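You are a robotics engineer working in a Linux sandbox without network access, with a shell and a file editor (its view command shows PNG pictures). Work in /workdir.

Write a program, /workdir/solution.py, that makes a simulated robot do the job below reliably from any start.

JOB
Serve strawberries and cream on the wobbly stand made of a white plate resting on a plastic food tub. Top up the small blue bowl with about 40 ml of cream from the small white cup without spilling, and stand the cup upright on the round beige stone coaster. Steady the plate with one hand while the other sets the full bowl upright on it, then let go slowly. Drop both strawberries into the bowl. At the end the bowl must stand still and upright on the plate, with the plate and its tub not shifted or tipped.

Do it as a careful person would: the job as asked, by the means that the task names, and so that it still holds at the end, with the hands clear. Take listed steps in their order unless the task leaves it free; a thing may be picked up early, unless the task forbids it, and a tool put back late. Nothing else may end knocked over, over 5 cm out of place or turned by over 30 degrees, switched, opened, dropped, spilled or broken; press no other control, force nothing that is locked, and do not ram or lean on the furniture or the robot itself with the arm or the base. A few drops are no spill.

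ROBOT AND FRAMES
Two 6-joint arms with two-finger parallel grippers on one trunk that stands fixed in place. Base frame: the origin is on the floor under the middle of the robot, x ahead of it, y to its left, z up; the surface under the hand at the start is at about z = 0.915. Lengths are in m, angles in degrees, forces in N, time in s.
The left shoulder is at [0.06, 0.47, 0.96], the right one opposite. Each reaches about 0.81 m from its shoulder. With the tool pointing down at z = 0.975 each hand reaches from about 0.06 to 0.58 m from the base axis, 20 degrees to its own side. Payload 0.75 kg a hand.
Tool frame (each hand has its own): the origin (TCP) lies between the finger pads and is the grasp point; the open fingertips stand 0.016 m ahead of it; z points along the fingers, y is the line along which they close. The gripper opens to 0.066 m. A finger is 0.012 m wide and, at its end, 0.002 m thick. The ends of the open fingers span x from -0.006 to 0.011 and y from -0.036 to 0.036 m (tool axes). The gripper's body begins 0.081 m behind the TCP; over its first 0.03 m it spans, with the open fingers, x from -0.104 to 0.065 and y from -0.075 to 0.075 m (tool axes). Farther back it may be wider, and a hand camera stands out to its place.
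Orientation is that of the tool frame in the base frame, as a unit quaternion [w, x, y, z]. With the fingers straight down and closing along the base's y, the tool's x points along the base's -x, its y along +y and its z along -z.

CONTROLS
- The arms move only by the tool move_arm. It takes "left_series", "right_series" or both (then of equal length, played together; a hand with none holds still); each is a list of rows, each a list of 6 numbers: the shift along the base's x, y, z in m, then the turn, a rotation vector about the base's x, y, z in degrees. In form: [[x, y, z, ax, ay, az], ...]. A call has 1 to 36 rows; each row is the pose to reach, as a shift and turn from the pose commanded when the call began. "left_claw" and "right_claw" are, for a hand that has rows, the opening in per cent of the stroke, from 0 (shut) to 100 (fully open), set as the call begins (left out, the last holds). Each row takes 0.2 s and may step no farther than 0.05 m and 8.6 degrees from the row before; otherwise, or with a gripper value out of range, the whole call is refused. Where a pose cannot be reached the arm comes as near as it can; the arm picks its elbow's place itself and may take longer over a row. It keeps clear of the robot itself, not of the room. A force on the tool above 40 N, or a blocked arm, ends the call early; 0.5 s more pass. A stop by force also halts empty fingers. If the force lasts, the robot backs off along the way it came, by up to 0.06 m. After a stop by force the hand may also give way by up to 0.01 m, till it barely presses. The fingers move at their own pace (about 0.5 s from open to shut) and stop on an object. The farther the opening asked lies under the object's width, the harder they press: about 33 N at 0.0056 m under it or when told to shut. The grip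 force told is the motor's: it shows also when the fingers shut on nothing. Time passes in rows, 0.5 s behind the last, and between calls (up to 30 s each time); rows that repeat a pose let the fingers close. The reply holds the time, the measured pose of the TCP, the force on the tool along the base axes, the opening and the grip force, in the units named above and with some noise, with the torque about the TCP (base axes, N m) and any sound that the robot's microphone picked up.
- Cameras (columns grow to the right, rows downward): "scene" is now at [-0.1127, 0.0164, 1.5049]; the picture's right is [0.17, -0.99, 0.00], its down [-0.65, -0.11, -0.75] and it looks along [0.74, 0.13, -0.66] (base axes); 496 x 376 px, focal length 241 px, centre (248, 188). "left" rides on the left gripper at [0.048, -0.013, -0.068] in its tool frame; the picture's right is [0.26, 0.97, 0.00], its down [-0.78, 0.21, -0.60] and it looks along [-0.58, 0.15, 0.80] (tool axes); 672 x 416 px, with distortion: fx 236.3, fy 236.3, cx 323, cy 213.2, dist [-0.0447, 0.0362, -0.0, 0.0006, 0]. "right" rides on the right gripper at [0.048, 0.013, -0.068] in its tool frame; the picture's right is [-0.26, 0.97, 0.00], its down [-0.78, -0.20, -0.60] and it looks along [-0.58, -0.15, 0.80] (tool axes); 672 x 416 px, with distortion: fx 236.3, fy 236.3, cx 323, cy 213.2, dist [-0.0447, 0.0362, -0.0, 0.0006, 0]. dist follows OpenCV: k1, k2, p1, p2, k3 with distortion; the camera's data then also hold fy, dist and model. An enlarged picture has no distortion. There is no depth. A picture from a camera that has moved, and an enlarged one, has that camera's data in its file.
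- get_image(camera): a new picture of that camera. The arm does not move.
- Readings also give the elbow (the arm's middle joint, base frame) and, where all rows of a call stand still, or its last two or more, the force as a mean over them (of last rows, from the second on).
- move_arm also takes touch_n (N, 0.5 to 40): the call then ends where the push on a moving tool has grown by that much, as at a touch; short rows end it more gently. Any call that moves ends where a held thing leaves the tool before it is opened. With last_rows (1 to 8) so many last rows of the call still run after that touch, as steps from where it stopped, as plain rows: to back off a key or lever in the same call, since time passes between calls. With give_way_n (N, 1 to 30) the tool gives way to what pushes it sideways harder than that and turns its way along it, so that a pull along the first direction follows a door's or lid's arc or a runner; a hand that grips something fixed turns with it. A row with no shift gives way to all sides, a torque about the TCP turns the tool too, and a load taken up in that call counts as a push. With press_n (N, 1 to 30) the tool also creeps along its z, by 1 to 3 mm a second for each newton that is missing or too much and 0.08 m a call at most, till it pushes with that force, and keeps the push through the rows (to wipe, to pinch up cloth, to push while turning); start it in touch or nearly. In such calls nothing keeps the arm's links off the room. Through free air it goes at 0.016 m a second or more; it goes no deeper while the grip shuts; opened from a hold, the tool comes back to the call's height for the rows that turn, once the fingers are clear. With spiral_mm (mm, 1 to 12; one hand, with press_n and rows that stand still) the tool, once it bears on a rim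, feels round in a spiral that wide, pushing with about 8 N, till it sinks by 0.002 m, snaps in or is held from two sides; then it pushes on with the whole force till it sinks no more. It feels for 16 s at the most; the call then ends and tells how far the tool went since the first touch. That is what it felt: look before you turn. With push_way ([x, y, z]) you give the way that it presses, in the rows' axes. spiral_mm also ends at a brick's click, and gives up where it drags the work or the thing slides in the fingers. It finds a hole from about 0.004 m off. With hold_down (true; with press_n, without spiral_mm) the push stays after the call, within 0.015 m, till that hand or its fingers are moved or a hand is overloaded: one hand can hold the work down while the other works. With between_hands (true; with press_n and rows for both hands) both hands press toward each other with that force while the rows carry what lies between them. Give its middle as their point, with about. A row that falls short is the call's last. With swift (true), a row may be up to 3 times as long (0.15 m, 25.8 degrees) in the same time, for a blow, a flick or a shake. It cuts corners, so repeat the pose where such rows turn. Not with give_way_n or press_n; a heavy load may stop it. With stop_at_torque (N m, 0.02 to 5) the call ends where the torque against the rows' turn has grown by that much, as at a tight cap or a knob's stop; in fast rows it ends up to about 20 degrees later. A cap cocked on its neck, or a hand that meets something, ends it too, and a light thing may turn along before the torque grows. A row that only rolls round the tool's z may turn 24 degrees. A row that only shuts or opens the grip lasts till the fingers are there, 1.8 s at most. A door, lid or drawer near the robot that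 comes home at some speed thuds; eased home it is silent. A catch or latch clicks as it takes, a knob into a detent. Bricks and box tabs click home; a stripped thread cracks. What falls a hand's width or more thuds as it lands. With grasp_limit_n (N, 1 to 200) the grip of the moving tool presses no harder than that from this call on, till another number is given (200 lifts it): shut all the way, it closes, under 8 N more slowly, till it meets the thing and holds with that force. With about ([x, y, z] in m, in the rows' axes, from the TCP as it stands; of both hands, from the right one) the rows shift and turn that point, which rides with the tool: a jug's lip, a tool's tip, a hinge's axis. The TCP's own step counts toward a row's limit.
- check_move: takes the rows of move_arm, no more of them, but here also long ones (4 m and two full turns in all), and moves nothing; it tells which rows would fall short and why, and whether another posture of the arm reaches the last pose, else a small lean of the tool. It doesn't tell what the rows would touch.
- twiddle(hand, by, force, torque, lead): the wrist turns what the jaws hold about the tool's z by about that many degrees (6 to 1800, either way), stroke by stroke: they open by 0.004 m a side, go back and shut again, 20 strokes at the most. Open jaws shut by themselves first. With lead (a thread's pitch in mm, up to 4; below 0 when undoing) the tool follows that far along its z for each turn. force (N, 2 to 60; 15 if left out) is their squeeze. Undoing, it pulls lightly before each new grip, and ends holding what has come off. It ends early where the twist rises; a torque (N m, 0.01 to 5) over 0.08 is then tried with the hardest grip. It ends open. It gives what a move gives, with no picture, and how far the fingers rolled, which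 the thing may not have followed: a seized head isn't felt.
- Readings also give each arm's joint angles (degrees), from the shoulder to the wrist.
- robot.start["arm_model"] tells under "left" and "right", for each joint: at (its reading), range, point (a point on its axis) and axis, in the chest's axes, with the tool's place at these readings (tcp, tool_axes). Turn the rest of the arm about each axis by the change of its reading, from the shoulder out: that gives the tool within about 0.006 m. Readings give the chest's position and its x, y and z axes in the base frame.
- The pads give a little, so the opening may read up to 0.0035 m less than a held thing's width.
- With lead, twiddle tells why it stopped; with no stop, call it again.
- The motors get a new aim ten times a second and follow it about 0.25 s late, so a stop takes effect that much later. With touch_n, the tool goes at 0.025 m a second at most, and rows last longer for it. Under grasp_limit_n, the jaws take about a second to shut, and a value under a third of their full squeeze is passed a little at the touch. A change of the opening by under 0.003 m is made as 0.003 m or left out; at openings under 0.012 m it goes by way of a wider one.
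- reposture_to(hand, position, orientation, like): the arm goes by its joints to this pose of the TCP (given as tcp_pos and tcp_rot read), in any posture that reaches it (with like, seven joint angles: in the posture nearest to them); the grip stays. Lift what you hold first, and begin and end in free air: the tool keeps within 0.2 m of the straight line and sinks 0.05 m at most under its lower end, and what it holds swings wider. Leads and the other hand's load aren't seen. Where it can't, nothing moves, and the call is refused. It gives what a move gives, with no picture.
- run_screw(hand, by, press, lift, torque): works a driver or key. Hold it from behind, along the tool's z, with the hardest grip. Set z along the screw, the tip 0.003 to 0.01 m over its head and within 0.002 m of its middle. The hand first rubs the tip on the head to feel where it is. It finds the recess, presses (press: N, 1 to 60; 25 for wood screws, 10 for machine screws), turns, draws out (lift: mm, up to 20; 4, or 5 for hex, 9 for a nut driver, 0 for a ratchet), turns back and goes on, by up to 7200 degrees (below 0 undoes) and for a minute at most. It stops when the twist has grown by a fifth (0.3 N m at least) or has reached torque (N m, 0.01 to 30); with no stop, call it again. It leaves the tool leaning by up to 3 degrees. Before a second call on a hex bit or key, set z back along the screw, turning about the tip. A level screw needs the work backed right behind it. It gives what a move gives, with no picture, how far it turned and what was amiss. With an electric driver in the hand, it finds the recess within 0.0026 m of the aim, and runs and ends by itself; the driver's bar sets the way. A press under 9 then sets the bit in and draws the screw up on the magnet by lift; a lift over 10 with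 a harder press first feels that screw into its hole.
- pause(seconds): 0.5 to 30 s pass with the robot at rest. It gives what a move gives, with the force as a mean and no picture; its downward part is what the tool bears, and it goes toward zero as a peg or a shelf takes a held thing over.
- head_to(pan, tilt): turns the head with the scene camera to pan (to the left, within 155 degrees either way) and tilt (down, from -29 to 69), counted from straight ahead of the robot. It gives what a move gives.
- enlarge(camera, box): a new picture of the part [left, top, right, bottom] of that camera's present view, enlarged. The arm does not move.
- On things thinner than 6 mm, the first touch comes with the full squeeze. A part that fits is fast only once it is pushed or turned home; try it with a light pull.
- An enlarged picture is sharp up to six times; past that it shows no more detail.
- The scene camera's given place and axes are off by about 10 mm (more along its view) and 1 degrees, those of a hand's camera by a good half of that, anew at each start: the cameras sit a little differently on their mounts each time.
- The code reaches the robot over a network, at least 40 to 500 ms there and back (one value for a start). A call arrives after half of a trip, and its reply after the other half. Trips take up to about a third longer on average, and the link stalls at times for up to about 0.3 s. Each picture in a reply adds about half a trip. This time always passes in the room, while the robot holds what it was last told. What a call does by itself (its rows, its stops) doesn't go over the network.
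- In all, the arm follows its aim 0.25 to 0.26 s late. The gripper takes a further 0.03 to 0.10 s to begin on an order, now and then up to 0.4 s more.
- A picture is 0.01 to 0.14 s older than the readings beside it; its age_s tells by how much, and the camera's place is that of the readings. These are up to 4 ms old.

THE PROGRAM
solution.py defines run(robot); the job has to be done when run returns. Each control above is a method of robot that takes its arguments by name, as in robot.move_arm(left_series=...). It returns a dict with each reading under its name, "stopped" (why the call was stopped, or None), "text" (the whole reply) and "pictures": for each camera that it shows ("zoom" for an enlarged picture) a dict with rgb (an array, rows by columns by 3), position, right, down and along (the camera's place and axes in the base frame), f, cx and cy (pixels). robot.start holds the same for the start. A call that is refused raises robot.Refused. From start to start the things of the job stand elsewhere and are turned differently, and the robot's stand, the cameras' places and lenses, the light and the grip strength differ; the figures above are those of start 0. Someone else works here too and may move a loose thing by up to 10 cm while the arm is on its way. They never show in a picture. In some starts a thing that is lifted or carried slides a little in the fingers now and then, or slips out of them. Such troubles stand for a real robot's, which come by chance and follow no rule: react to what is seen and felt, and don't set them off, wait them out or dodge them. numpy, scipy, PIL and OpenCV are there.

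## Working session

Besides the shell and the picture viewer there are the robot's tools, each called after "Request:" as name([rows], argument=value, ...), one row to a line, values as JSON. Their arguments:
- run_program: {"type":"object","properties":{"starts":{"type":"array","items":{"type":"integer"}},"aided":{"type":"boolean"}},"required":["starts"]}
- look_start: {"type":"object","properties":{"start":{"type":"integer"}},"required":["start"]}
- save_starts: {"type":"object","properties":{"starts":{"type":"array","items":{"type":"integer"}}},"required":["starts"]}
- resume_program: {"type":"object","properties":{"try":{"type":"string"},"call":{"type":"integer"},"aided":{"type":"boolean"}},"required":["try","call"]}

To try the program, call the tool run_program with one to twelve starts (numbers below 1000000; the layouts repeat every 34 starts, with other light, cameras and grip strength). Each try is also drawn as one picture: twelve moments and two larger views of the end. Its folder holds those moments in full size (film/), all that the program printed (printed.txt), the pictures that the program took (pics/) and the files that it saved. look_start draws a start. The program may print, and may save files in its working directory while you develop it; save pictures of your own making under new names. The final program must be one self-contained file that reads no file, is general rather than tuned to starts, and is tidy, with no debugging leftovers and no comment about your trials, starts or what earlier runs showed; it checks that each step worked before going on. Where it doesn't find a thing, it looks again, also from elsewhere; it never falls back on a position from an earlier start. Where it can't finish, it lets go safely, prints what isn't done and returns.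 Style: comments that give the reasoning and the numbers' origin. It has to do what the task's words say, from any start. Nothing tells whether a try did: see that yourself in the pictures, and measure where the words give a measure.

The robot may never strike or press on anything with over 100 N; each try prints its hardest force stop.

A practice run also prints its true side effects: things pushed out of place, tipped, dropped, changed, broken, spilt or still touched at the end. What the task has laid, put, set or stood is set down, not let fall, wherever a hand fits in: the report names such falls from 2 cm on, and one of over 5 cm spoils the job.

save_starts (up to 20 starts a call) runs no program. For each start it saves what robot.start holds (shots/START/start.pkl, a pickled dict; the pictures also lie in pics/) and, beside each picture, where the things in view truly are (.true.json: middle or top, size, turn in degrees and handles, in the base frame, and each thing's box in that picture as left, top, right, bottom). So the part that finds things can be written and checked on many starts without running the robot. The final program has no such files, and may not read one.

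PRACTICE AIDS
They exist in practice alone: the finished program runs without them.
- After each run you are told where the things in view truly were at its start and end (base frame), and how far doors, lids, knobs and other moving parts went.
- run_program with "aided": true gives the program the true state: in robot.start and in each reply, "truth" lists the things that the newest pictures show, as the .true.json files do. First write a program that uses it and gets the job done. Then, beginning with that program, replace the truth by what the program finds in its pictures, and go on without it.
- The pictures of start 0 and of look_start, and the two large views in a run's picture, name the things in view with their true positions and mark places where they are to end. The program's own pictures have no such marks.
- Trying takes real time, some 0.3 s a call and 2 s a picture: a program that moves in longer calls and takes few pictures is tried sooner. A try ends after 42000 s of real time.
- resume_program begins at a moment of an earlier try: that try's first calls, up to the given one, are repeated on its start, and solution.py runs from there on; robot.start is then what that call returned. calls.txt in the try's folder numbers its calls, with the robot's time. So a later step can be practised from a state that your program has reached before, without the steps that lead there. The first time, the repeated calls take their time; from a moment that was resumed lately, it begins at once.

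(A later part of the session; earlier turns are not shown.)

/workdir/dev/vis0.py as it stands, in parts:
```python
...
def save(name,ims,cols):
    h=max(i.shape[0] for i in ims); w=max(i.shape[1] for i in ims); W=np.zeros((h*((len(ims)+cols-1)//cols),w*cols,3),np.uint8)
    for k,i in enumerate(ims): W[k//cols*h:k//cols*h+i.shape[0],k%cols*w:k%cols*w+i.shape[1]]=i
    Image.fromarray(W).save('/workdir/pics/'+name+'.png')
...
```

View /workdir/pics/slip211.png

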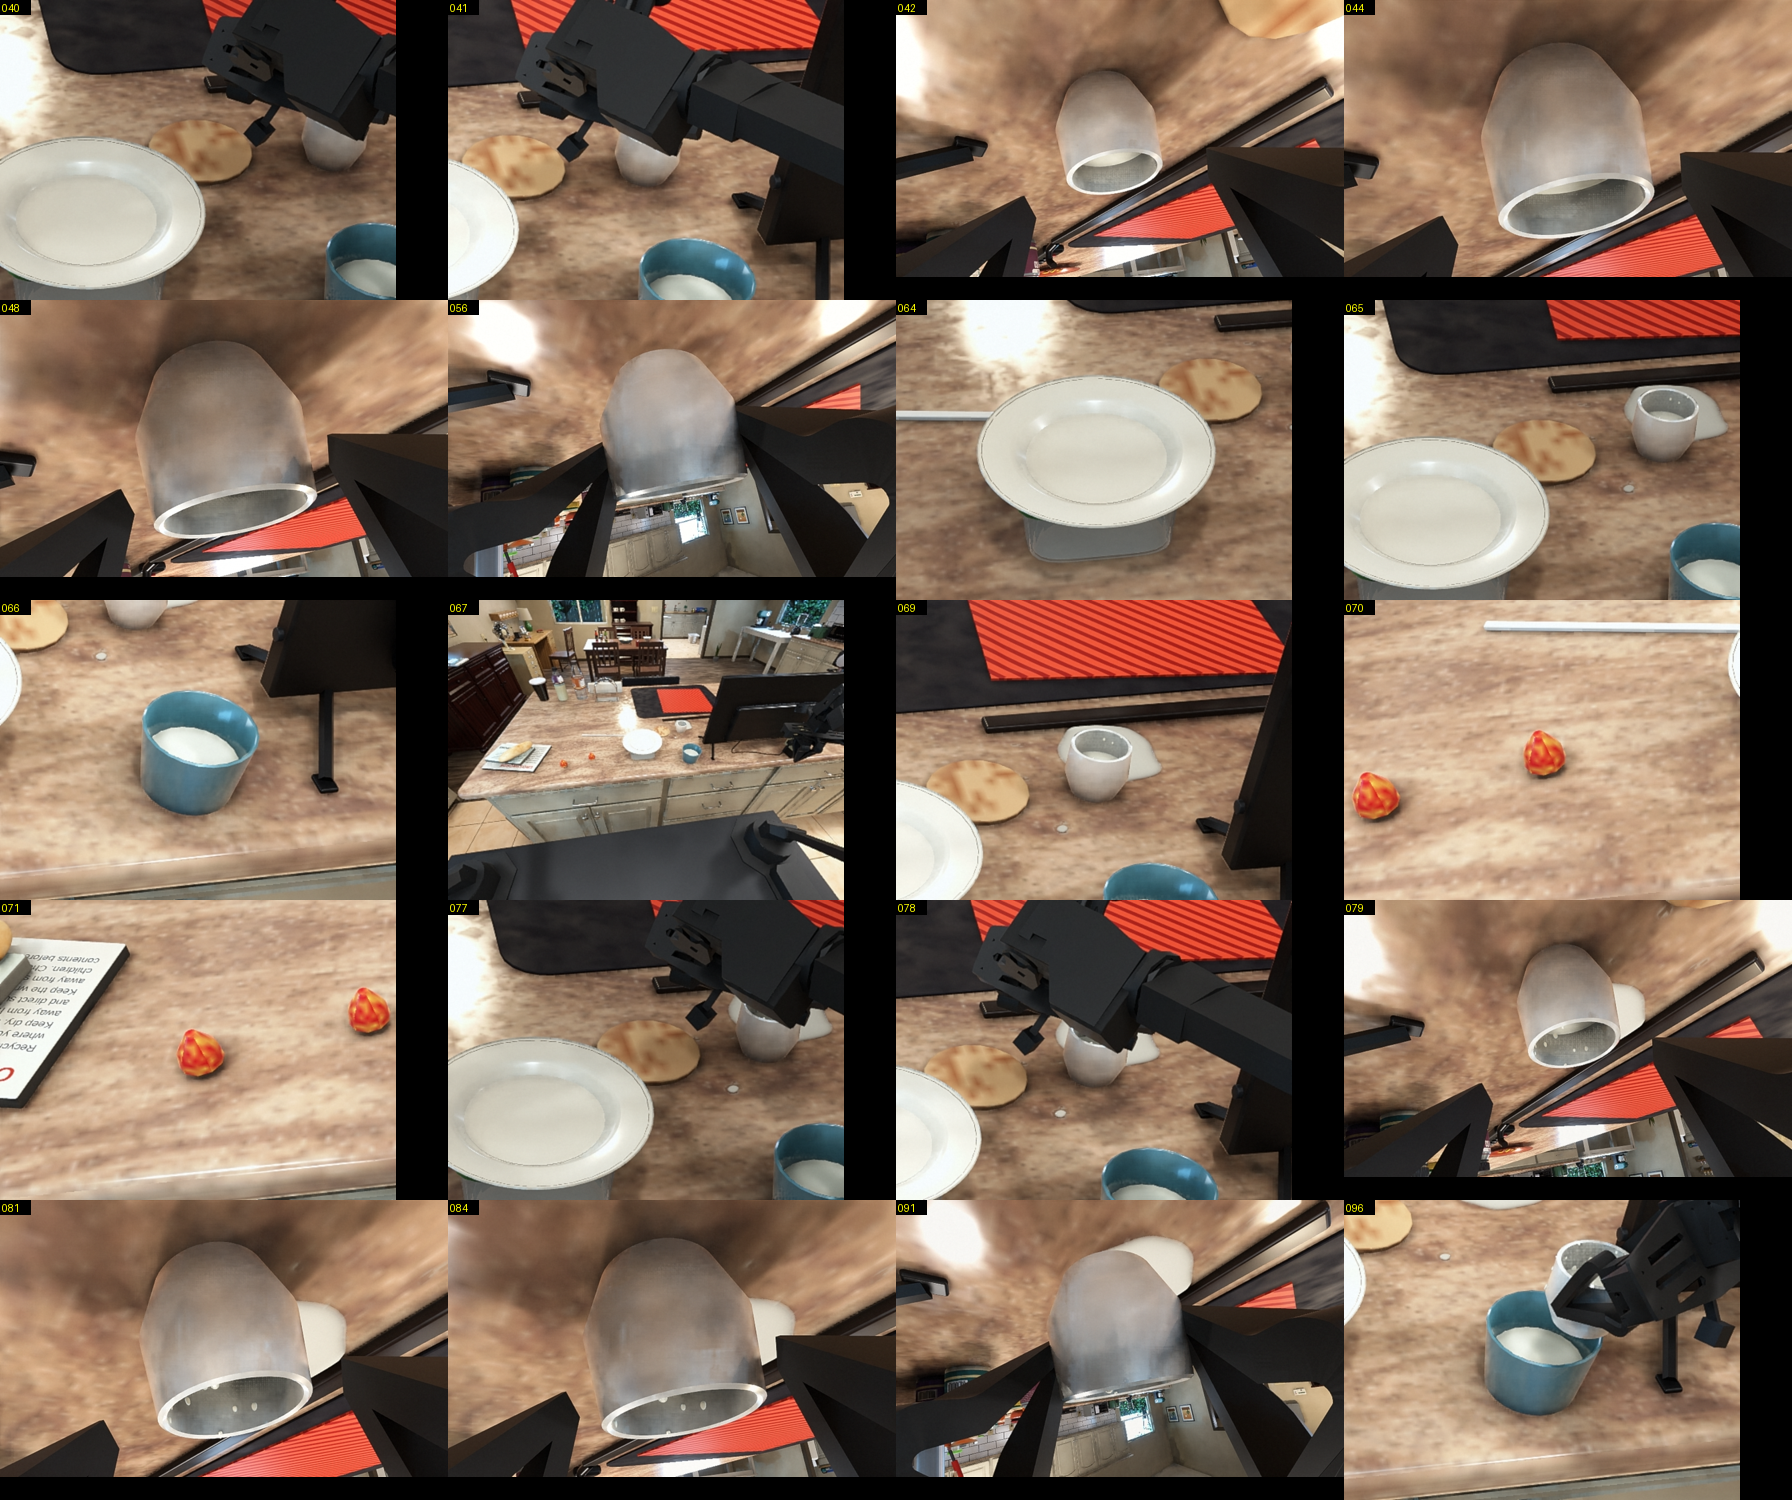

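```bash
cd /workdir && sed -n 1,24p solution.py; sed -n 620,660p solution.py; sed -n 1416,1525p solution.py; sed -n 1884,2082p solution.py; grep -n "^HOVER\|^PORTION\|^ATTEMPTS\|^CUP_GRIP\|^CUP_INSIDE\|^BOWL_INSIDE" solution.py; cat dev/build.sh
```

```text
"""Serve strawberries and cream on a plate that rests on a food tub.

The head camera maps the counter. A planner with a ball model of the arms picks
grasps and paths that clear what was seen, above all the television beside the
cup. The hands lie some millimetres and degrees from where they are read, so
every approach is steered by fitting the thing's outline in the hand's camera.
The cream is measured by how far its level rises in the bowl.

Lengths are in metres; angles are in radians unless a name says otherwise.
"""
import contextlib
import copy

import cv2
import numpy as np
from scipy import ndimage
from scipy.interpolate import interp1d
from scipy.spatial.transform import Rotation, Slerp

X, Y, Z = 0, 1, 2
UP = np.array([0.0, 0.0, 1.0])
rad = np.radians
COUNTER = 0.915  # height of the work surface, from the job's description

    return Fit(lambda x: view.placed(view.eye - x, view.axes), model, np.zeros(3), spread(0.03, 0.03, 0.002),
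               search, rough)


def cream_level(view, foot, inside):
    """Height of the cream's edge on a vessel's far wall, or None where that is hidden.

    The cream is lighter than either vessel's wall. The median along the wall
    is not misled by drops that cling to it.
    """
    rim_radius, rim_height = inside[-1]
    heights = np.arange(0.005, rim_height - 0.003, 0.00025)
    angles = bearing(foot - view.eye) + rad(np.linspace(-45, 45, 31))
    wall = foot + heading(angles)[:, None] * inner_radius(inside, heights)[:, None] + UP * heights[:, None]
    at_rim = wall + (view.eye - wall) * ((rim_height - heights) / (view.eye[Z] - foot[Z] - heights))[:, None]
    pixels = view.project(wall)
    shown = view.shows(pixels) & (apart(at_rim, foot) < rim_radius - 0.001)
    light = np.ma.masked_array(sample(view.logs, pixels) @ LIGHT, ~shown)
    fall = light[:, :-8] - light[:, 8:]
    fall = np.ma.median(fall, 0).filled(0) * (fall.count(0) >= 10)
    near = slice(max(fall.argmax() - 8, 0), fall.argmax() + 9)
    if fall.max() < 0.05 or not fall[near].all():
        return None
    return np.average(heights[4:-4][near], weights=np.maximum(fall[near] - fall.max() / 3, 0))


def count_berries(view, bowl_foot):
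    """How many strawberries show through the bowl's mouth, on a grid of millimetres across it."""
    steps = np.arange(-45, 46) / 1000
    mouth = bowl_foot + np.stack(np.meshgrid(steps, steps, BOWL.height), -1)[:, :, 0]
    pixels = view.project(mouth)
    inside = view.shows(pixels) & (apart(mouth, bowl_foot) < BOWL.top_radius - 2 * BOWL_WALL)
    if not inside.any():
        return 0
    light, cool = (sample(view.logs, pixels) @ colour for colour in (LIGHT, COOL))
    cream = inside & (light >= np.percentile(light[inside], 75))
    red = inside & (cool < np.median(cool[cream]) - 0.4)
    blobs = cv2.connectedComponentsWithStats(red.astype(np.uint8))[2][1:]
    # Behind the near wall, one still shows over 100 square millimetres; two that touch are longer than one.
    return sum(1 + (max(width, height) > 45) for _, _, width, height, area in blobs if area > 60)

class Job:
    """The steps of the job. Each goes on from whatever state it finds, so it can be repeated."""

    def __init__(self, robot):
        self.robot = robot
        self.left, self.right = self.arms = Arm(robot, "left"), Arm(robot, "right")
        self.head = Head(robot, self.arms)
        self.scene = Scene(self.head, self.arms)
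        self.random = np.random.default_rng(0)
        self.troubles = 0  # in the present step
        self.first_level = self.level = None  # of the cream in the bowl
        self.to_keep = None  # the cream that is to stay in the cup
        self.poured = False  # since the level was last read
        self.steadying = False

    # Choosing, finding and recovering

    def pick(self, merits):
        """Index of the best option; after a trouble, chance picks among the good ones."""
        if merits.max() < merit(np.array([0.1])):
            raise Trouble("there is no room for the hand")
        merits = merits + self.random.normal(0, 0.08 * self.troubles, merits.shape)
        return np.unravel_index(merits.argmax(), merits.shape)

    def travel(self, arm, tcp, rot):
        """Keep well above the counter on the way, since things on it may be moved meanwhile."""
        leeway = 0.005 + arm.uncertainty(arm.tcp) / 2
        arm.travel(tcp, rot, self.scene.obstacles(arm, leeway=leeway, over_counter=0.055))

    def tuck(self, arm):
        if np.abs(arm.joints - TUCKED[arm.side]).max() > rad(10):
            self.travel(arm, *forward(arm.shoulder, TUCKED[arm.side])[1:])

    def withdraw(self, arm):
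        if arm.way_out:
            tcp, rot = arm.way_out
            arm.line(tcp + UP * (arm.load.slid if arm.load else 0), rot, CLOSE)
            arm.way_out = None

    def overlook(self, arm, item):
        """Look at an item from afar and, as far as the arm's reach allows, from above."""
        pitches, distances = rad([60, 70, 80, 95]), np.array([0.22, 0.28, 0.34, 0.4])[:, None, None]
        rots = aim(AZIMUTHS[:, None], pitches)
        tcps = item.top - distances[..., None] * (rots @ arm.stated.axes[Z])
        merits = rate(arm, way_in(tcps, rots, [0]), arm.hand(STROKE), self.scene.obstacles(arm, leeway=0.03))
        choice = self.pick(merits + pitches - 3 * distances)
        arm.grip(STROKE)
        self.travel(arm, tcps[choice], rots[choice[1:]])
        if not arm.camera:
            arm.calibrate()
        self.scene.review(item.foot)
        return self.scene.sight(arm, item)

    def glance(self, arm, item):
        """A further look from so close that little of the item may show; the move can do without it."""
        with contextlib.suppress(Trouble):
            self.scene.sight(arm, item)

    def introduce(self, arm):
        """Before a hand goes near anything, find it on the map by the biggest thing there."""
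        if not arm.camera or arm.uncertainty(arm.tcp) > 0.03:
            self.overlook(arm, self.scene.plate)

    def find(self, *items):
        """Make sure of where things are: with the head, or else with the cameras of free hands."""
        scene = self.scene
        for item in items:
            if self.is_held(item):
                continue
            if not item.sure:
                scene.locate(item)
            for arm in (self.right, self.left):
                if not item.sure and scene.plate.sure and self.is_free(arm):
                    self.overlook(arm, scene.plate)
                    foot = scene.seek(arm, item)
                    self.tuck(arm)
                    if foot is not None:
                        item.foot, item.sure = foot, True
            if not item.sure:
                raise Trouble(f"the {item.name} is nowhere to be seen")

    def look_into(self, vessel, read):
        """What `read` makes of a picture of the vessel: the head's, or else a free hand's from above."""
        view = self.scene.portrait(vessel)
        result = view and read(view)
        if not result:
            arm = self.left if self.right.load else self.right
            self.introduce(arm)
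            result = read(self.overlook(arm, vessel))
            self.tuck(arm)
        return result

    def is_held(self, item):
        return any(arm.holds(item) for arm in self.arms)

    def is_free(self, arm):
        return not arm.load and not (arm is self.left and self.steadying)

    def stand_aside(self, arm, item, leeway):
        """Hold the load, near where it is now, so that the arm does not hide an item from the head."""
        spots = arm.tcp + lattice(0.05, COUNTER + np.array([0.09, 0.15, 0.21]) - arm.load_pose()[0][Z])
        spots = spots[spots[:, X] > min(arm.tcp[X], self.scene.plate.foot[X] - 0.1) - 0.001, None]  # over the counter
        swings = rad(np.arange(-75, 76, 15))
        rots = turn(Z, swings) @ arm.rot
        poses = way_in(spots, rots, [0])
        merits = rate(arm, poses, arm.hand(), self.scene.obstacles(arm, leeway=0.01, over_counter=0.055))
        merits += 0.3 * np.maximum(rate(arm, poses, arm.hand(), [self.head.sightline(item, leeway)]), -10)
        spot, swing = self.pick(merits - 3 * np.linalg.norm(spots - arm.tcp, axis=-1) - 0.3 * np.abs(swings))
        self.travel(arm, spots[spot, 0], rots[swing])

    def take_bowl(self, goal_height):
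        arm, bowl = self.right, self.scene.bowl
        if arm.load:
            return
        self.find(bowl)
        self.introduce(arm)
        azimuth, load = self.choose_bowl_grasp()
        axes, clear = turn(Z, azimuth), self.clear_of_plate()
        self.approach(arm, bowl, *load.tool_pose(bowl.foot, axes), RIM_OPENING, [0.08, 0.05, 0.025])
        arm.clasp(limit=200, seconds=1.2)
        if not LEAST_OPENING[bowl.name] < arm.opening < 0.009:
            raise Trouble("the fingers did not close on the bowl's wall")
        arm.hold(bowl, azimuth)
        foot, arm.load.origin = arm.load.origin, clear
        arm.way_out = arm.load.tool_pose(clear + UP * 0.010, axes)
        arm.reach(*arm.load.tool_pose(foot + UP * 0.008, axes), CREEP, 0.003)
        arm.check_load(firm=True)
        arm.reach(*arm.load.tool_pose(clear + UP * 0.010, axes), CLOSE, 0.004)
        arm.way_out = arm.load.tool_pose(np.append(clear[:2], goal_height + HOVER), axes)
        self.withdraw(arm)
        arm.check_load(firm=True)

    def serve_bowl(self):
        scene = self.scene
        plate, bowl = scene.plate, scene.bowl
        within = 0.015  # then it stands in the plate's well, and over the tub
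        if not plate.bears(bowl.foot, within):
            self.find(plate)
            if not self.steadying:
                self.steady_plate()
            self.take_bowl(plate.seat[Z])
            self.set_down(self.right, plate, plate.seat[None], np.zeros(1))
        self.tuck(self.right)
        self.release_plate()
        self.find(bowl)
        if not plate.bears(bowl.foot, within):
            raise Trouble("the bowl does not stand in the middle of the plate")

    # The strawberries

    def berry_grasps(self, arm, berry):
        """Merits and poses of the ways to take a strawberry where it is widest."""
        pitches = rad([45, 52, 60, 70, 80, 90])
        rots = aim(AZIMUTHS[:, None], pitches)
        tcps = berry.foot + UP * 0.014 - rots @ PAD
        merits = rate(arm, way_in(tcps, rots, [0, 0.045, 0.09]), arm.hand(BERRY_OPENING),
                      self.scene.obstacles(arm, berry))
        return merits - 0.5 * (pitches - rad(70)) ** 2, tcps, rots

    def take_berry(self, arm, berry):
        if arm.load:
            return
        self.find(berry)
        self.introduce(arm)
        merits, tcps, rots = self.berry_grasps(arm, berry)
        choice = self.pick(merits)
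        self.approach(arm, berry, tcps[choice], rots[choice], BERRY_OPENING, [0.09, 0.045])
        arm.clasp(limit=3, seconds=2.4)  # soft food keeps a dent from 7 N on
        if not 0.018 < arm.opening < 0.042:
            raise Trouble("the fingers did not close on the strawberry")
        arm.hold(berry, 0.0)
        self.withdraw(arm)
        arm.check_load()

    def drops(self, arm):
        """Merits and poses with the pads in the bowl's mouth: the lower and the more central, the better."""
        bowl = self.scene.bowl
        spots, costs = around(bowl.top, 0.012)
        pitches, lifts = rad([16, 25, 35, 50, 65]), np.array([0, 0.01, 0.02])
        rots = aim(AZIMUTHS[:, None], pitches)
        # Flatter fingers must stay higher to clear the near rim.
        heights = lifts[:, None, None] + np.maximum(0.024 - 0.028 * np.tan(pitches), 0.002)
        tcps = spots[:, None, None, None] + UP * heights[..., None] - rots @ PAD
        poses = tcps[..., None, :] + UP * [[0], [HOVER]], rots[..., None, :, :]
        merits = rate(arm, poses, arm.hand(0.045), self.scene.obstacles(arm, bowl))
        return merits - costs[:, None, None, None] - 30 * heights, tcps, rots

    def drop_berry(self, arm):
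        scene = self.scene
        merits, tcps, rots = self.drops(arm)
        choice = self.pick(merits)
        tcp, rot = tcps[choice], rots[choice[2:]]
        self.travel(arm, tcp + UP * HOVER, rot)
        arm.way_out = tcp + UP * HOVER, rot
        for height in (0.02, 0):
            scene.sight(arm, scene.bowl)
            arm.reach(tcp + UP * height, rot, CLOSE, 0.003)
        arm.check_load()
        arm.load.item.shape, arm.load = FALLEN_BERRY, None
        arm.grip(0.045, limit=3)
        self.withdraw(arm)
        self.tuck(arm)

    def bring_berry(self, berry):
        """The strawberries lie on the left. Where that hand can't reach the bowl, it passes them to the right."""
        server, helper = self.arms
        if self.drops(server)[0].max() < self.drops(helper)[0].max() - DETOUR:
            server, helper = helper, server
        if not (server.load or helper.load):
            self.find(berry)
            if self.berry_grasps(server, berry)[0].max() < self.berry_grasps(helper, berry)[0].max() - DETOUR:
                self.tuck(server)
                self.take_berry(helper, berry)
        if helper.load:
            spots = self.free_spots(helper)
            # With 0.09 m of free counter round it, the other hand can take it and won't mistake it.
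            crowding = sum(np.maximum(0.09 + item.shape.radius - apart(spots, item.foot), 0)
                           for item in self.scene.standing() if item is not self.scene.bowl)
            self.set_down(helper, None, spots, 5 * apart(spots, server.shoulder) + 30 * crowding)
        self.tuck(helper)
        self.take_berry(server, berry)
        self.drop_berry(server)

    def add_berry(self):
        bowl, outside = self.scene.bowl, self.scene.berries
        berry, before = outside[0], BERRIES - len(outside)

        def has_arrived():
            # A strawberry can sink out of sight, but then the cream has risen.
            portrait = self.scene.portrait(bowl)
            level = portrait and cream_level(portrait, bowl.foot, BOWL_INSIDE)
            if level and volume(BOWL_INSIDE, self.level, level) > (before + 0.5) * BERRY_VOLUME:
                return True
            return self.look_into(bowl, lambda view: count_berries(view, bowl.foot) > before)

        self.find(bowl)
        # One that is neither held nor on the map may have slipped from the fingers over the bowl.
        if berry.foot is not None or self.is_held(berry) or not has_arrived():
            self.bring_berry(berry)
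            if not has_arrived():
                raise Trouble("the strawberry does not show in the bowl")
        outside.remove(berry)

    # Beginning and ending

    def survey(self):
        """Draw each hand straight back to its shoulder, which needs no map; turn it aside, and look."""
        for arm in self.arms:
            arm.sync()
            start, goal = arm.joints, TUCKED[arm.side]
            folded = np.array([start[0], *goal[1:5], start[5]])
            arm.follow(lambda t: start + (folded - start) * t[:, None], FREE)
            arm.follow(lambda t: folded + (goal - folded) * t[:, None], FREE)
        for item in self.scene.items():
            self.scene.locate(item)
        self.scene.find_television()
        self.find(*self.scene.items())
        self.scene.berries.sort(key=lambda berry: apart(berry.foot, self.scene.plate.foot))

    def inspect(self):
        """With the hands clear, see that all still holds; redo what does not."""
        scene = self.scene
        was = scene.plate.foot
        for arm in self.arms:
            self.tuck(arm)
        scene.plate.sure = scene.bowl.sure = scene.cup.sure = False
        self.find(scene.plate, scene.bowl, scene.cup)
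        if apart(scene.plate.foot, was) > MOVED:
            print(f"The plate has shifted by {apart(scene.plate.foot, was) * 1000:.0f} mm.")
        self.stand_cup()
        self.serve_bowl()
        self.tuck(self.left)

    def clear_away(self):
        """Stand whatever is held on a free part of the counter, and take the hands away."""
        self.release_plate()
        for arm in self.arms:
            if arm.load:
                self.withdraw(arm)
                self.put_aside(arm)
            self.tuck(arm)

    def give_up(self):
        """Clear away. Failing that, lower a load straight down till it bears on something, and let go there."""
        self.attempt(self.clear_away)
        for arm in self.arms:
            if arm.load:
                with contextlib.suppress(Trouble, self.robot.Refused):
                    arm.load.doubt = max(arm.load_pose()[0][Z] - COUNTER, 0)
                    self.touch_down(arm, arm.tcp - UP * arm.load.doubt, arm.rot)
                    arm.let_go(arm.approach_opening)
                    arm.line(arm.tcp - 0.07 * arm.rot[:, Z], arm.rot, CREEP)


def run(robot):
    job = Job(robot)
    steps = [(job.survey, "finding the things"),
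             (job.top_up_bowl, "topping up the bowl"),
             (job.stand_cup, "standing the cup on the coaster"),
             (job.serve_bowl, "setting the bowl on the plate"),
             (job.add_berry, "dropping the first strawberry in"),
             (job.add_berry, "dropping the second strawberry in"),
             (job.inspect, "checking the result")]
    for k, (step, _) in enumerate(steps):
        if not job.attempt(step):
            job.give_up()
            print("Not done:", ", ".join(name for _, name in steps[k:]) + ".")
            return
    print("The strawberries and cream are served.")
416:BOWL_INSIDE = BOWL.profile - [BOWL_WALL, 0]
417:CUP_INSIDE = np.array([(0.020, 0.003), (0.0268, 0.020), (CUP.rim, CUP.height)])
1337:CUP_GRIP = 0.033  # TCP above the cup's foot: the pads then lie on its belly
1341:PORTION = 40e-6  # cubic metres of cream
1346:HOVER = 0.045  # a load arrives this far over its place, well above the plate's rim
1349:ATTEMPTS = 6
#!/bin/bash
# build.sh [final|inject]
cd /workdir/dev
if [ "$1" = final ]; then cat p[1-5]_*.py > ../solution.py; elif [ "$1" = inject ]; then cat p[1-5]_*.py wrap.py inject.py > ../solution.py; else cat p[1-5]_*.py wrap.py > ../solution.py; fi
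python3 -m py_compile ../solution.py && wc -l ../solution.py; rm -rf ../__pycache__
```

```bash
cd /workdir && awk 'NR>=196 {printf "%s:%s:%s ", $1,$2,substr($4,1,4)} END{print ""}' runs/034_start210/calls.txt; python3 - <<'E'
from PIL import Image, ImageDraw
import glob,os
fs=sorted(glob.glob('runs/034_start210/pics/*_zoom.png'))
print([os.path.basename(f)[:3] for f in fs][-75:])
fs=fs[-75:]
fs=fs[:48:2]
W,H=320,230
sheet=Image.new('RGB',(W*6,H*4))
for i,f in enumerate(fs):
    im=Image.open(f).convert('RGB'); im.thumbnail((W,H))
    d=ImageDraw.Draw(im); d.rectangle((0,0,30,14),fill='black'); d.text((2,2),os.path.basename(f)[:3],fill='yellow')
    sheet.paste(im,((i%6)*W,(i//6)*H))
sheet.save('pics/slip210.png')
E
```

```text
196:401.2:move 197:408.5:move 198:409.6:repo 199:410.7:move 200:417.3:move 201:417.7:enla 202:418.3:enla 203:418.9:enla 204:419.6:enla 205:420.3:enla 206:421.0:enla 207:421.8:enla 208:423.7:head 209:424.1:get_ 210:424.6:enla 211:425.3:enla 212:425.9:enla 213:426.7:enla 214:427.5:enla 215:429.6:head 216:430.0:get_ 217:430.6:enla 218:431.2:enla 219:431.9:enla 220:432.6:enla 221:433.4:enla 222:435.4:head 223:435.7:get_ 224:436.2:enla 225:436.9:enla 226:437.6:enla 227:438.4:enla 228:439.1:enla 229:440.9:head 230:441.2:get_ 231:441.7:enla 232:442.3:enla 233:443.0:enla 234:445.2:head 235:445.6:get_ 236:446.1:enla 237:448.6:head 238:449.0:get_ 239:449.5:enla 240:451.8:head 241:452.2:get_ 242:452.8:enla 243:453.8:enla 244:455.5:head 245:455.8:get_ 246:456.4:enla 247:456.9:enla 248:457.5:enla 249:459.2:move 250:464.8:move 251:465.1:enla 252:465.8:enla 253:466.4:enla 254:473.5:move 255:475.4:move 256:482.1:move 257:482.5:enla 258:483.1:enla 259:486.4:move 260:486.8:enla 261:488.6:move 262:488.9:enla 263:492.1:move 264:495.9:move 265:496.9:move 266:501.2:move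 267:507.8:move 268:509.9:move 269:511.8:move 270:513.2:move 271:514.7:move 272:516.8:move 273:518.5:move 274:520.1:move 275:521.8:move 276:525.9:move 277:528.7:move 278:533.7:move 279:538.1:move 280:538.5:enla 281:540.2:move 282:545.5:move 283:550.4:move 284:550.8:enla 285:551.4:enla 286:554.5:move 287:554.9:enla 288:556.7:move 289:558.2:move 290:559.7:move 291:561.1:move 292:561.5:enla 293:564.7:move 294:566.2:move 295:570.0:move 296:571.1:move 297:575.2:move 298:582.4:move 299:582.7:enla 300:585.3:move 301:585.6:enla 302:588.1:move 303:589.5:move 304:592.4:move 305:599.2:move 306:599.6:enla 307:600.1:enla 308:601.9:move 309:607.3:move 310:607.6:enla 311:608.2:enla 312:608.8:enla 313:615.9:move 314:616.2:enla 315:616.8:enla 316:617.5:enla 317:618.1:enla 318:618.7:enla 319:619.4:enla 
['158', '161', '162', '163', '165', '166', '184', '188', '189', '190', '192', '195', '214', '219', '220', '221', '223', '225', '238', '239', '240', '241', '242', '243', '244', '248', '249', '250', '251', '252', '255', '256', '257', '258', '259', '262', '263', '264', '265', '266', '269', '270', '271', '274', '277', '280', '281', '284', '285', '286', '289', '290', '291', '296', '297', '299', '301', '321', '325', '326', '328', '333', '341', '343', '348', '349', '353', '354', '355', '357', '358', '359', '360', '361', '362']
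```

View /workdir/pics/slip210.png

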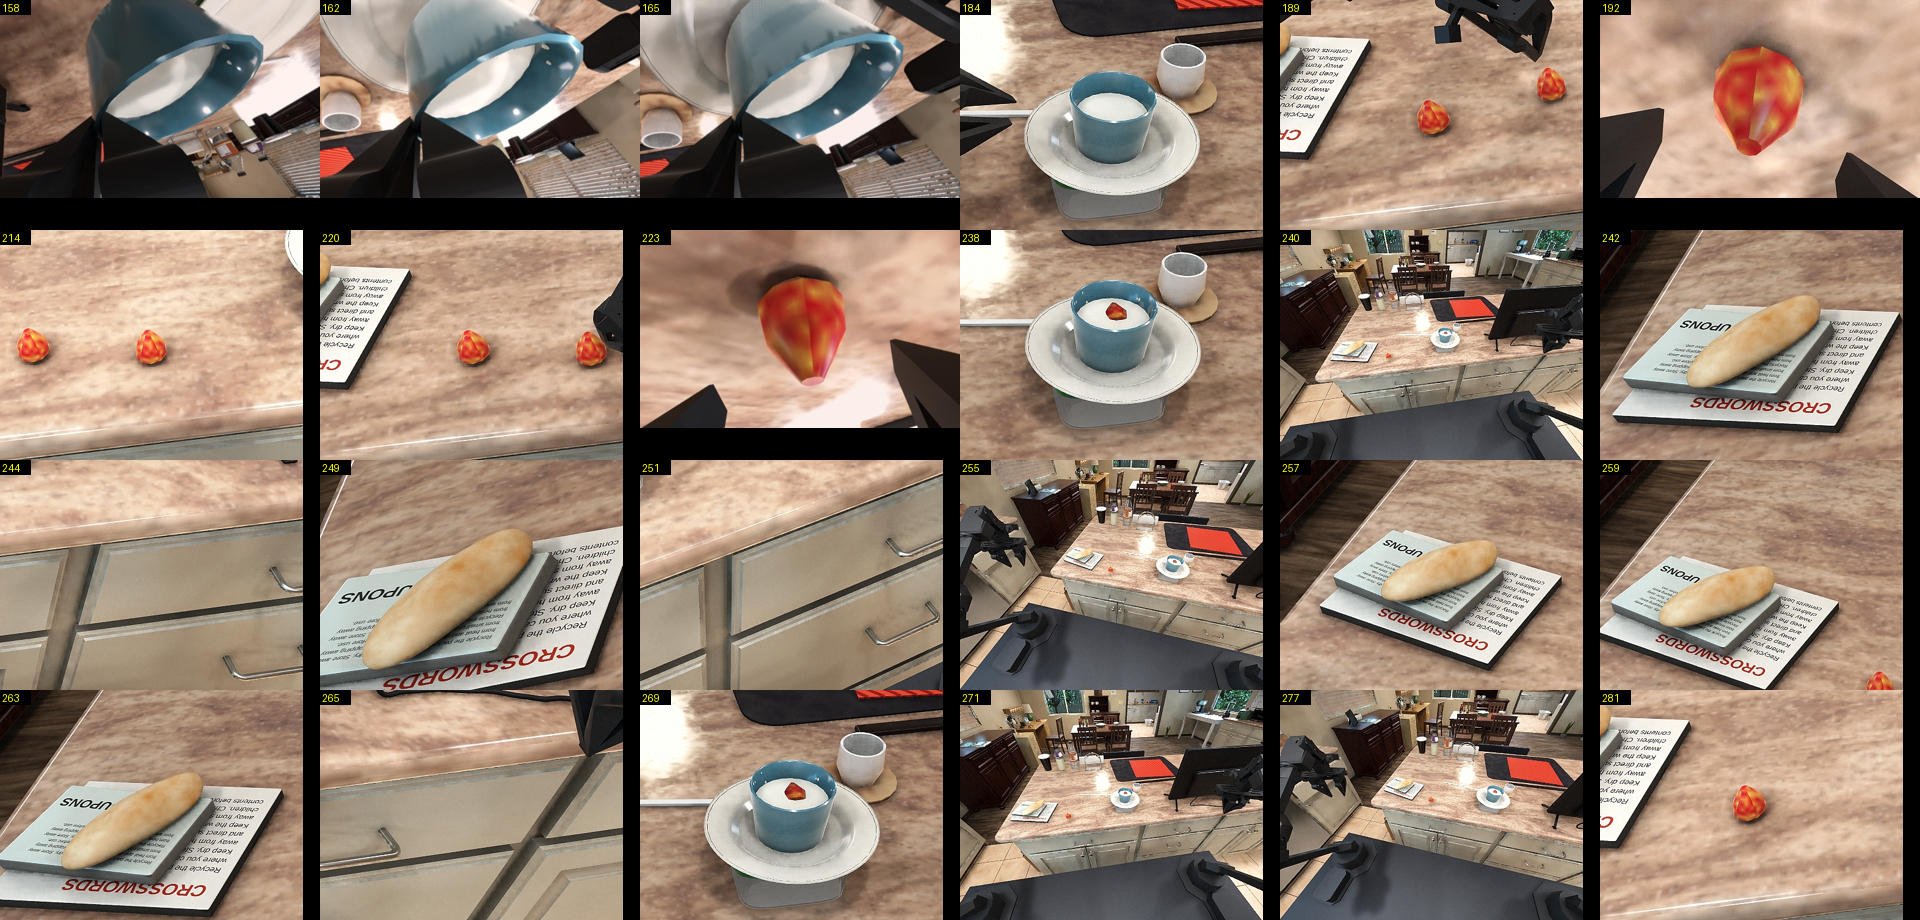

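```bash
cd /workdir && sed -n 418,427p solution.py; sed -n 1293,1300p solution.py; sed -n 1335,1351p solution.py; cat dev/inject.py; cat dev/wrap.py | head -90; cat dev/p[1-5]_*.py | md5sum
```

```text
def inner_radius(inside, height):
    return np.interp(height, inside[:, 1], inside[:, 0])


def volume(inside, low, high):
    return np.pi * np.mean(inner_radius(inside, np.linspace(low, high, 50)) ** 2) * (high - low)


        self.head.turn_to(HEAD_POSES[0])

    def portrait(self, item):
        """The head's enlarged picture of an item, placed to match its outline; None where it hardly shows."""
        fit = self.fit(self.head, item, item.foot, 0.008)
        return fit.view_of(fit.mean) if fit.holds(0.7, 0.6) else None

    def prospect(self, arm, item, tcp, rot):

AZIMUTHS = rad(np.arange(-180, 180, 7.5))
CUP_GRIP = 0.033  # TCP above the cup's foot: the pads then lie on its belly
OFF_MIDDLE = 0.011  # the cup may go this far from the coaster's middle, which leaves 16 mm to its edge
RIM_OPENING = 0.024  # leaves 10 mm on either side of the bowl's wall
BERRY_OPENING = 0.052
PORTION = 40e-6  # cubic metres of cream
BERRY_VOLUME = 19e-6  # measured by the cream that one displaces
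STEEPEST = rad(84)  # the cup is as good as empty at this tilt
# Folded in front of the shoulder and turned outward, an arm leaves the head's view free.
TUCKED = {"left": rad([20, -37, 106, 0, 111, 0]), "right": rad([-20, -37, 106, 0, 111, 0])}
HOVER = 0.045  # a load arrives this far over its place, well above the plate's rim
DETOUR = 2.5  # the merit that an extra step must gain: about what a room of 0.5 costs
TOO_TIGHT = -4.0  # the merit of a room of 0.35, which is about 10 mm to the television
ATTEMPTS = 6



# ---- DEV ONLY: forces the recovery paths that runs have not used yet ----
_I = dict(todo=set())
_PLANS = {(0.2088, -0.6949, 1.1746, 0.3004, 0.47, 1.1784): ['stuck_cup'], (0.2462, -0.66, 1.1833, 0.2647, 0.1201, 1.1815): ['swivel_bowl'], (0.2528, -0.6589, 1.175, 0.3011, 0.4704, 1.1783): ['stuck_bowl'], (0.2883, -0.2065, 1.1824, 0.301, 0.4705, 1.1787): ['cup_high'], (0.2701, -0.2288, 1.1825, 0.3006, 0.4706, 1.1775): ['bowl_high'], (0.2842, -0.2116, 1.1826, 0.3002, 0.4699, 1.1787): ['stop_in_pour']}
def _inj_setup(job):
    st = job.robot.start; sig = np.r_[st['right_tcp_pos'], st['left_tcp_pos']]
    _I['todo'] = set(sum([v for k, v in _PLANS.items() if np.abs(sig - k).sum() < 0.003], []))
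    log('INJECT plan', sorted(_I['todo'])); print('INJECT', sorted(_I['todo']))
def _once(key):
    if key in _I['todo']:
        _I['todo'].discard(key); log('INJECT', key); return True
def _in(name):
    f = sys._getframe(1)
    while f:
        if f.f_code.co_name == name: return f
        f = f.f_back
_clasp, _hold, _portrait, _check, _sight, _send = Arm.clasp, Arm.hold, Scene.portrait, Arm.check_load, Scene.sight, Arm.send
def clasp(self, limit, seconds):
    # a grasp that is higher than the program believes stands in for a slide
    _I['up'] = 0.013 if _in('take_cup') and _once('cup_high') else 0.009 if _in('take_bowl') and _once('bowl_high') else 0
    if _I['up']: self.reach(self.tcp + UP * _I['up'], self.rot, CREEP)
    _clasp(self, limit, seconds)
def hold(self, item, azimuth):
    _hold(self, item, azimuth)
    if _I['up']:
        self.load.foot = self.load.foot + UP * _I['up'] @ self.rot; self.load.first_depth = self.load.depth
def portrait(self, item):
    return None if 'blind_head' in _I['todo'] else _portrait(self, item)
def sight(self, arm, item, **k):
    if _in('drop_berry') and arm.load and arm.tcp[Z] < self.bowl.top[Z] + 0.04 and _once('early_drop'):
        arm.grip(0.045, limit=3); arm.grip(0, limit=3, seconds=3)
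    if _in('drop_berry') and arm.load and 'on_plate' in _I['todo'] and _once('on_plate'):
        back = self.plate.foot + 0.064 * heading(bearing(arm.shoulder - self.plate.foot) - rad(50)) + UP * 0.10
        t, r = arm.tcp, arm.rot
        arm.reach(back - arm.rot @ PAD, r, CLOSE); arm.grip(0.045, limit=3); arm.grip(0, limit=3, seconds=3); arm.reach(t, r, CLOSE)
    if 'give_up_cup' in _I['todo'] and _in('pour') or 'give_up_bowl' in _I['todo'] and _in('set_down') and item is self.plate:
        raise Trouble('injected')
    return _sight(self, arm, item, **k)
def send(self, joints, learn=True):
    if len(joints) == 34 and sys._getframe(1).f_code.co_name == 'pour' and _once('stop_in_pour'):
        _send(self, joints[:11], learn); self.sync(); raise Trouble('injected stop')
    _send(self, joints, learn)
Arm.clasp, Arm.hold, Scene.portrait, Scene.sight, Arm.send = clasp, hold, portrait, sight, send
_wrap(Job, 'survey', before=lambda s, a: _inj_setup(s))
_rate_coaster, _set_down = Job.rate_coaster, Job.set_down
def rate_coaster(self, load):
    return -50 if sys._getframe(1).f_code.co_name == 'put_cup_on_coaster' and _once('detour') else _rate_coaster(self, load)
def set_down(self, arm, *a):
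    if 'stuck_' + arm.load.item.name in _I['todo']: raise Trouble('injected')
    return _set_down(self, arm, *a)
Job.rate_coaster, Job.set_down = rate_coaster, set_down
_clasp2, _hold2 = Arm.clasp, Arm.hold
def clasp2(self, limit, seconds):
    # a grasp that is turned about the closing axis stands in for a swivel
    _I['sw'] = _in('take_bowl') and _once('swivel_bowl')
    if _I['sw']:
        _I['pose'] = self.tcp, self.rot; r = self.rot @ turn(Y, rad(18)); self.reach(self.tcp + self.rot @ PAD - r @ PAD, r, CLOSE)
    _clasp2(self, limit, seconds)
def hold2(self, item, azimuth):
    foot = item.foot; _hold2(self, item, azimuth)
    if _I['sw']:
        t, r = _I['pose']; self.load = Load(type('I', (), dict(foot=foot, shape=item.shape)), (foot - t) @ r, r.T @ turn(Z, azimuth)); self.load.item = item
Arm.clasp, Arm.hold = clasp2, hold2


# ======================= DEV ONLY =======================
import sys, time, pickle, traceback
np.set_printoptions(precision=1, suppress=True, linewidth=220)
_S = dict(n=0, t=0.0, truth={}, calls=0, t0=time.time())
_LOG = open('log.txt', 'w')
def log(*a):
    print(f"[{_S['t']:6.1f} c{_S['calls']}]", *a, file=_LOG, flush=True)
def _overlay(fit, label):
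    v = fit.view_of(fit.mean); im = np.ascontiguousarray(v.rgb.copy()); m = v.covered > 0
    im[m] = (im[m] * 0.7).astype(np.uint8) + np.uint8([0, 0, 60])
    c, p, px0, n = trace(fit.view_of(fit.prior), fit.model)
    for u in px0[::3]:
        if np.all(np.abs(u) < 5000): cv2.circle(im, tuple(int(round(x)) for x in u), 1, (255, 255, 0), -1)
    c, p, px, n = trace(v, fit.model)
    if len(p) and hasattr(fit, 'fine'):
        d, f = nearest_edges(v, c, px, n, fit.fine, fit.per_mm); good = (f > 0) & (np.abs(d) < .7 * fit.fine)
        for u, g in zip(px, good):
            if np.all(np.abs(u) < 5000): cv2.circle(im, tuple(int(round(x)) for x in u), 1, (0, 255, 0) if g else (255, 0, 255), -1)
    cv2.putText(im, f'{label} {fit.support:.2f} {fit.seen:.2f}', (5, im.shape[0] - 8), 0, .6, (255, 255, 0), 2)
    return im
_fit_init = Fit.__init__
def _fit(self, *a, **k):
    _fit_init(self, *a, **k)
    f = sys._getframe(1)
    while f.f_code.co_name in ('fit_standing', 'fit', 'measure', 'new'): f = f.f_back
    it = f.f_locals.get('item'); label = f.f_code.co_name + ('_' + it.name[:5] if it is not None else '')
    _S['n'] += 1
    cv2.imwrite(f"f{_S['n']:03d}_{label}.jpg", _overlay(self, label)[..., ::-1], [1, 88])
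    x = self.mean - self.prior
    log(f"  f{_S['n']:03d} {label} sup {self.support:.2f} seen {self.seen:.2f} exp {self.expected:.2f} score {self.score:.2f}/{self.score_unmoved:.2f} chi {x @ self.prior_info @ x:.0f} d", x[:3] * 1000, np.degrees(x[3:]) if len(x) > 3 else '')
Fit.__init__ = _fit
def _wrap(cls, name, after=None, before=None):
    old = getattr(cls, name)
    def new(self, *a, **k):
        if before: before(self, a)
        try:
            r = old(self, *a, **k)
        except Trouble as e:
            if not hasattr(e, 'told'): log('TROUBLE in', name, e); e.told = True
            raise
        except Exception as e:
            if not hasattr(e, 'told'): log('TROUBLE (error) in', name, traceback.format_exc()); e.told = True
            raise
        if after: after(self, a, r)
        return r
    setattr(cls, name, new)
def _ang(r): return np.degrees([bearing(r[:, Z]), -np.arcsin(np.clip(r[Z, Z], -1, 1))]).round()
def _keep(job, name):
    arms = [{k: v for k, v in vars(a).items() if k not in ('robot', 'stated', 'camera', 'load', 'landmark', 'missed')} for a in job.arms]
    sc = job.scene; items = [sc.plate, sc.coaster, sc.bowl, sc.cup, *sc.berries]
    for d, a in zip(arms, job.arms):
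        d['cams'] = [c and (c.eye, c.axes) for c in (a.stated, a.camera)]
        d['ld'] = a.load and (items.index(a.load.item), a.load.foot, a.load.rot)
    st = dict(arms=arms, feet=[(i.foot, i.sure) for i in items], tv=sc.television, head=job.head.error, job={k: getattr(job, k) for k in ('first_level', 'level', 'to_keep', 'poured', 'steadying')})
    pickle.dump(st, open(f"state_c{_S['calls']}_{name}.pkl", 'wb'))
def _step(s, a, n):
    log('==', n, *[getattr(x, 'name', getattr(x, 'side', '')) for x in a], f"(real {time.time() - _S['t0']:.0f})")
    if n in ('make_room_to_pour', 'pour', 'stand_cup', 'serve_bowl', 'take_bowl', 'add_berry', 'inspect', 'top_up_bowl'): _keep(s, n)
for _n in [n for n, f in vars(Job).items() if callable(f) and not isinstance(f, staticmethod) and not n.startswith(('_', 'choose', 'rate', 'give_up', 'berry_grasps', 'look_into', 'cup_grasps', 'needs', 'glance', 'drops', 'free', 'clear', 'is_', 'missing', 'steepest', 'pick', 'travel', 'withdraw', 'find', 'attempt'))]:
    _wrap(Job, _n, before=lambda s, a, n=_n: _step(s, a, n))
_wrap(Job, 'pick', after=lambda s, a, r: log(f'    pick merit {a[0][r]:.2f}'))
_wrap(Job, 'look_into', after=lambda s, a, r: log('    look_into', a[0].name, r))
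_wrap(Job, 'read_level', after=lambda s, a, r: log(f'    LEVEL {a[0].name} {r * 1000:.2f}'))
_wrap(Arm, 'line', after=lambda s, a, r: log(f'    line {s.side[0]} to', a[0] * 1000, _ang(a[1]), 'miss', (s.tcp - a[0]) * 1000, np.degrees(spin_between(a[1], s.rot))))
_wrap(Arm, 'travel', after=lambda s, a, r: log(f'    travel {s.side[0]} to', a[0] * 1000, _ang(a[1]), 'q', np.degrees(s.joints).round(), 'miss', (s.tcp - a[0]) * 1000, 'learnt', np.degrees(s.learnt[:, 1:3]).round(1).tolist()))
_wrap(Arm, 'grip', after=lambda s, a, r: log(f'    grip {s.side[0]} {a[0]:.4f} ->', s.opening, _S['last'][s.side + '_grasp_force'], 'tcp', s.tcp * 1000))
_wrap(Scene, 'sight', after=lambda s, a, r: log(f'    {a[0].side[0]} error', a[0].error[:3] * 1000, np.degrees(a[0].error[3:]), 'tcp', a[0].tcp * 1000, _ang(a[0].rot)))
_wrap(Arm, 'check_load', after=lambda s, a, r: log('    load', s.opening, f'slid {s.load.slid * 1000:.1f} firm {s.load.firm}', s.load.foot * 1000, 'foot', s.load_pose()[0] * 1000, 'axis', np.degrees(s.load_pose()[1][:2, Z])))
def _near(foot, key):
    c = [np.array(v) for k, v in _S['truth'].items() if key in k[0]]
    return (foot - min(c, key=lambda p: apart(p, foot)))[:2] * 1000 if c and foot is not None else ''
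_wrap(Scene, 'locate', after=lambda s, a, r: log('    located', a[0].name, a[0].sure, None if a[0].foot is None else a[0].foot * 1000, 'vs truth', _near(a[0].foot, a[0].name)))
_wrap(Scene, 'find_television', after=lambda s, a, r: log('    tv', None if s.television is None or s.plate.foot is None else (s.television - s.plate.foot)[:2] * 1000, 'head', s.head.error[:3] * 1000, np.degrees(s.head.error[3:])))
class _Robot:
    def __init__(self, robot):
        self._r = robot; self.start = robot.start; self.Refused = robot.Refused; self._note(robot.start)
    def _note(self, r):
        _S['t'] = r.get('time', _S['t'])
        if 'left_grasp_force' in r: _S['last'] = r
        seen = {}
        for t in r.get('truth') or []:
            k = (t['name'], seen.get(t['name'], 0)); seen[t['name']] = k[1] + 1
            old = _S['truth'].get(k); _S['truth'][k] = t['centre']
            twin = 'strawberry' in k[0] and any('strawberry' in q[0] and q != k and np.abs(np.subtract(v, t['centre'])).max() < .0006 for q, v in _S.get('old', {}).items())
            if old is not None and k[0] != 'lid' and not twin and (np.abs(np.subtract(old, t['centre'])).max() > 0.0006 or _S.get(k) != t.get('tilt')): log('      truth', k[0], np.array(t['centre']) * 1000, 'tilt', t.get('tilt'))
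            _S[k] = t.get('tilt')
            if 'strawberry' in k[0]: _S.setdefault('old', {})[k] = t['centre']
        for side in ('left', 'right'):
22a0425875d887b06681515addadec8a  -
```

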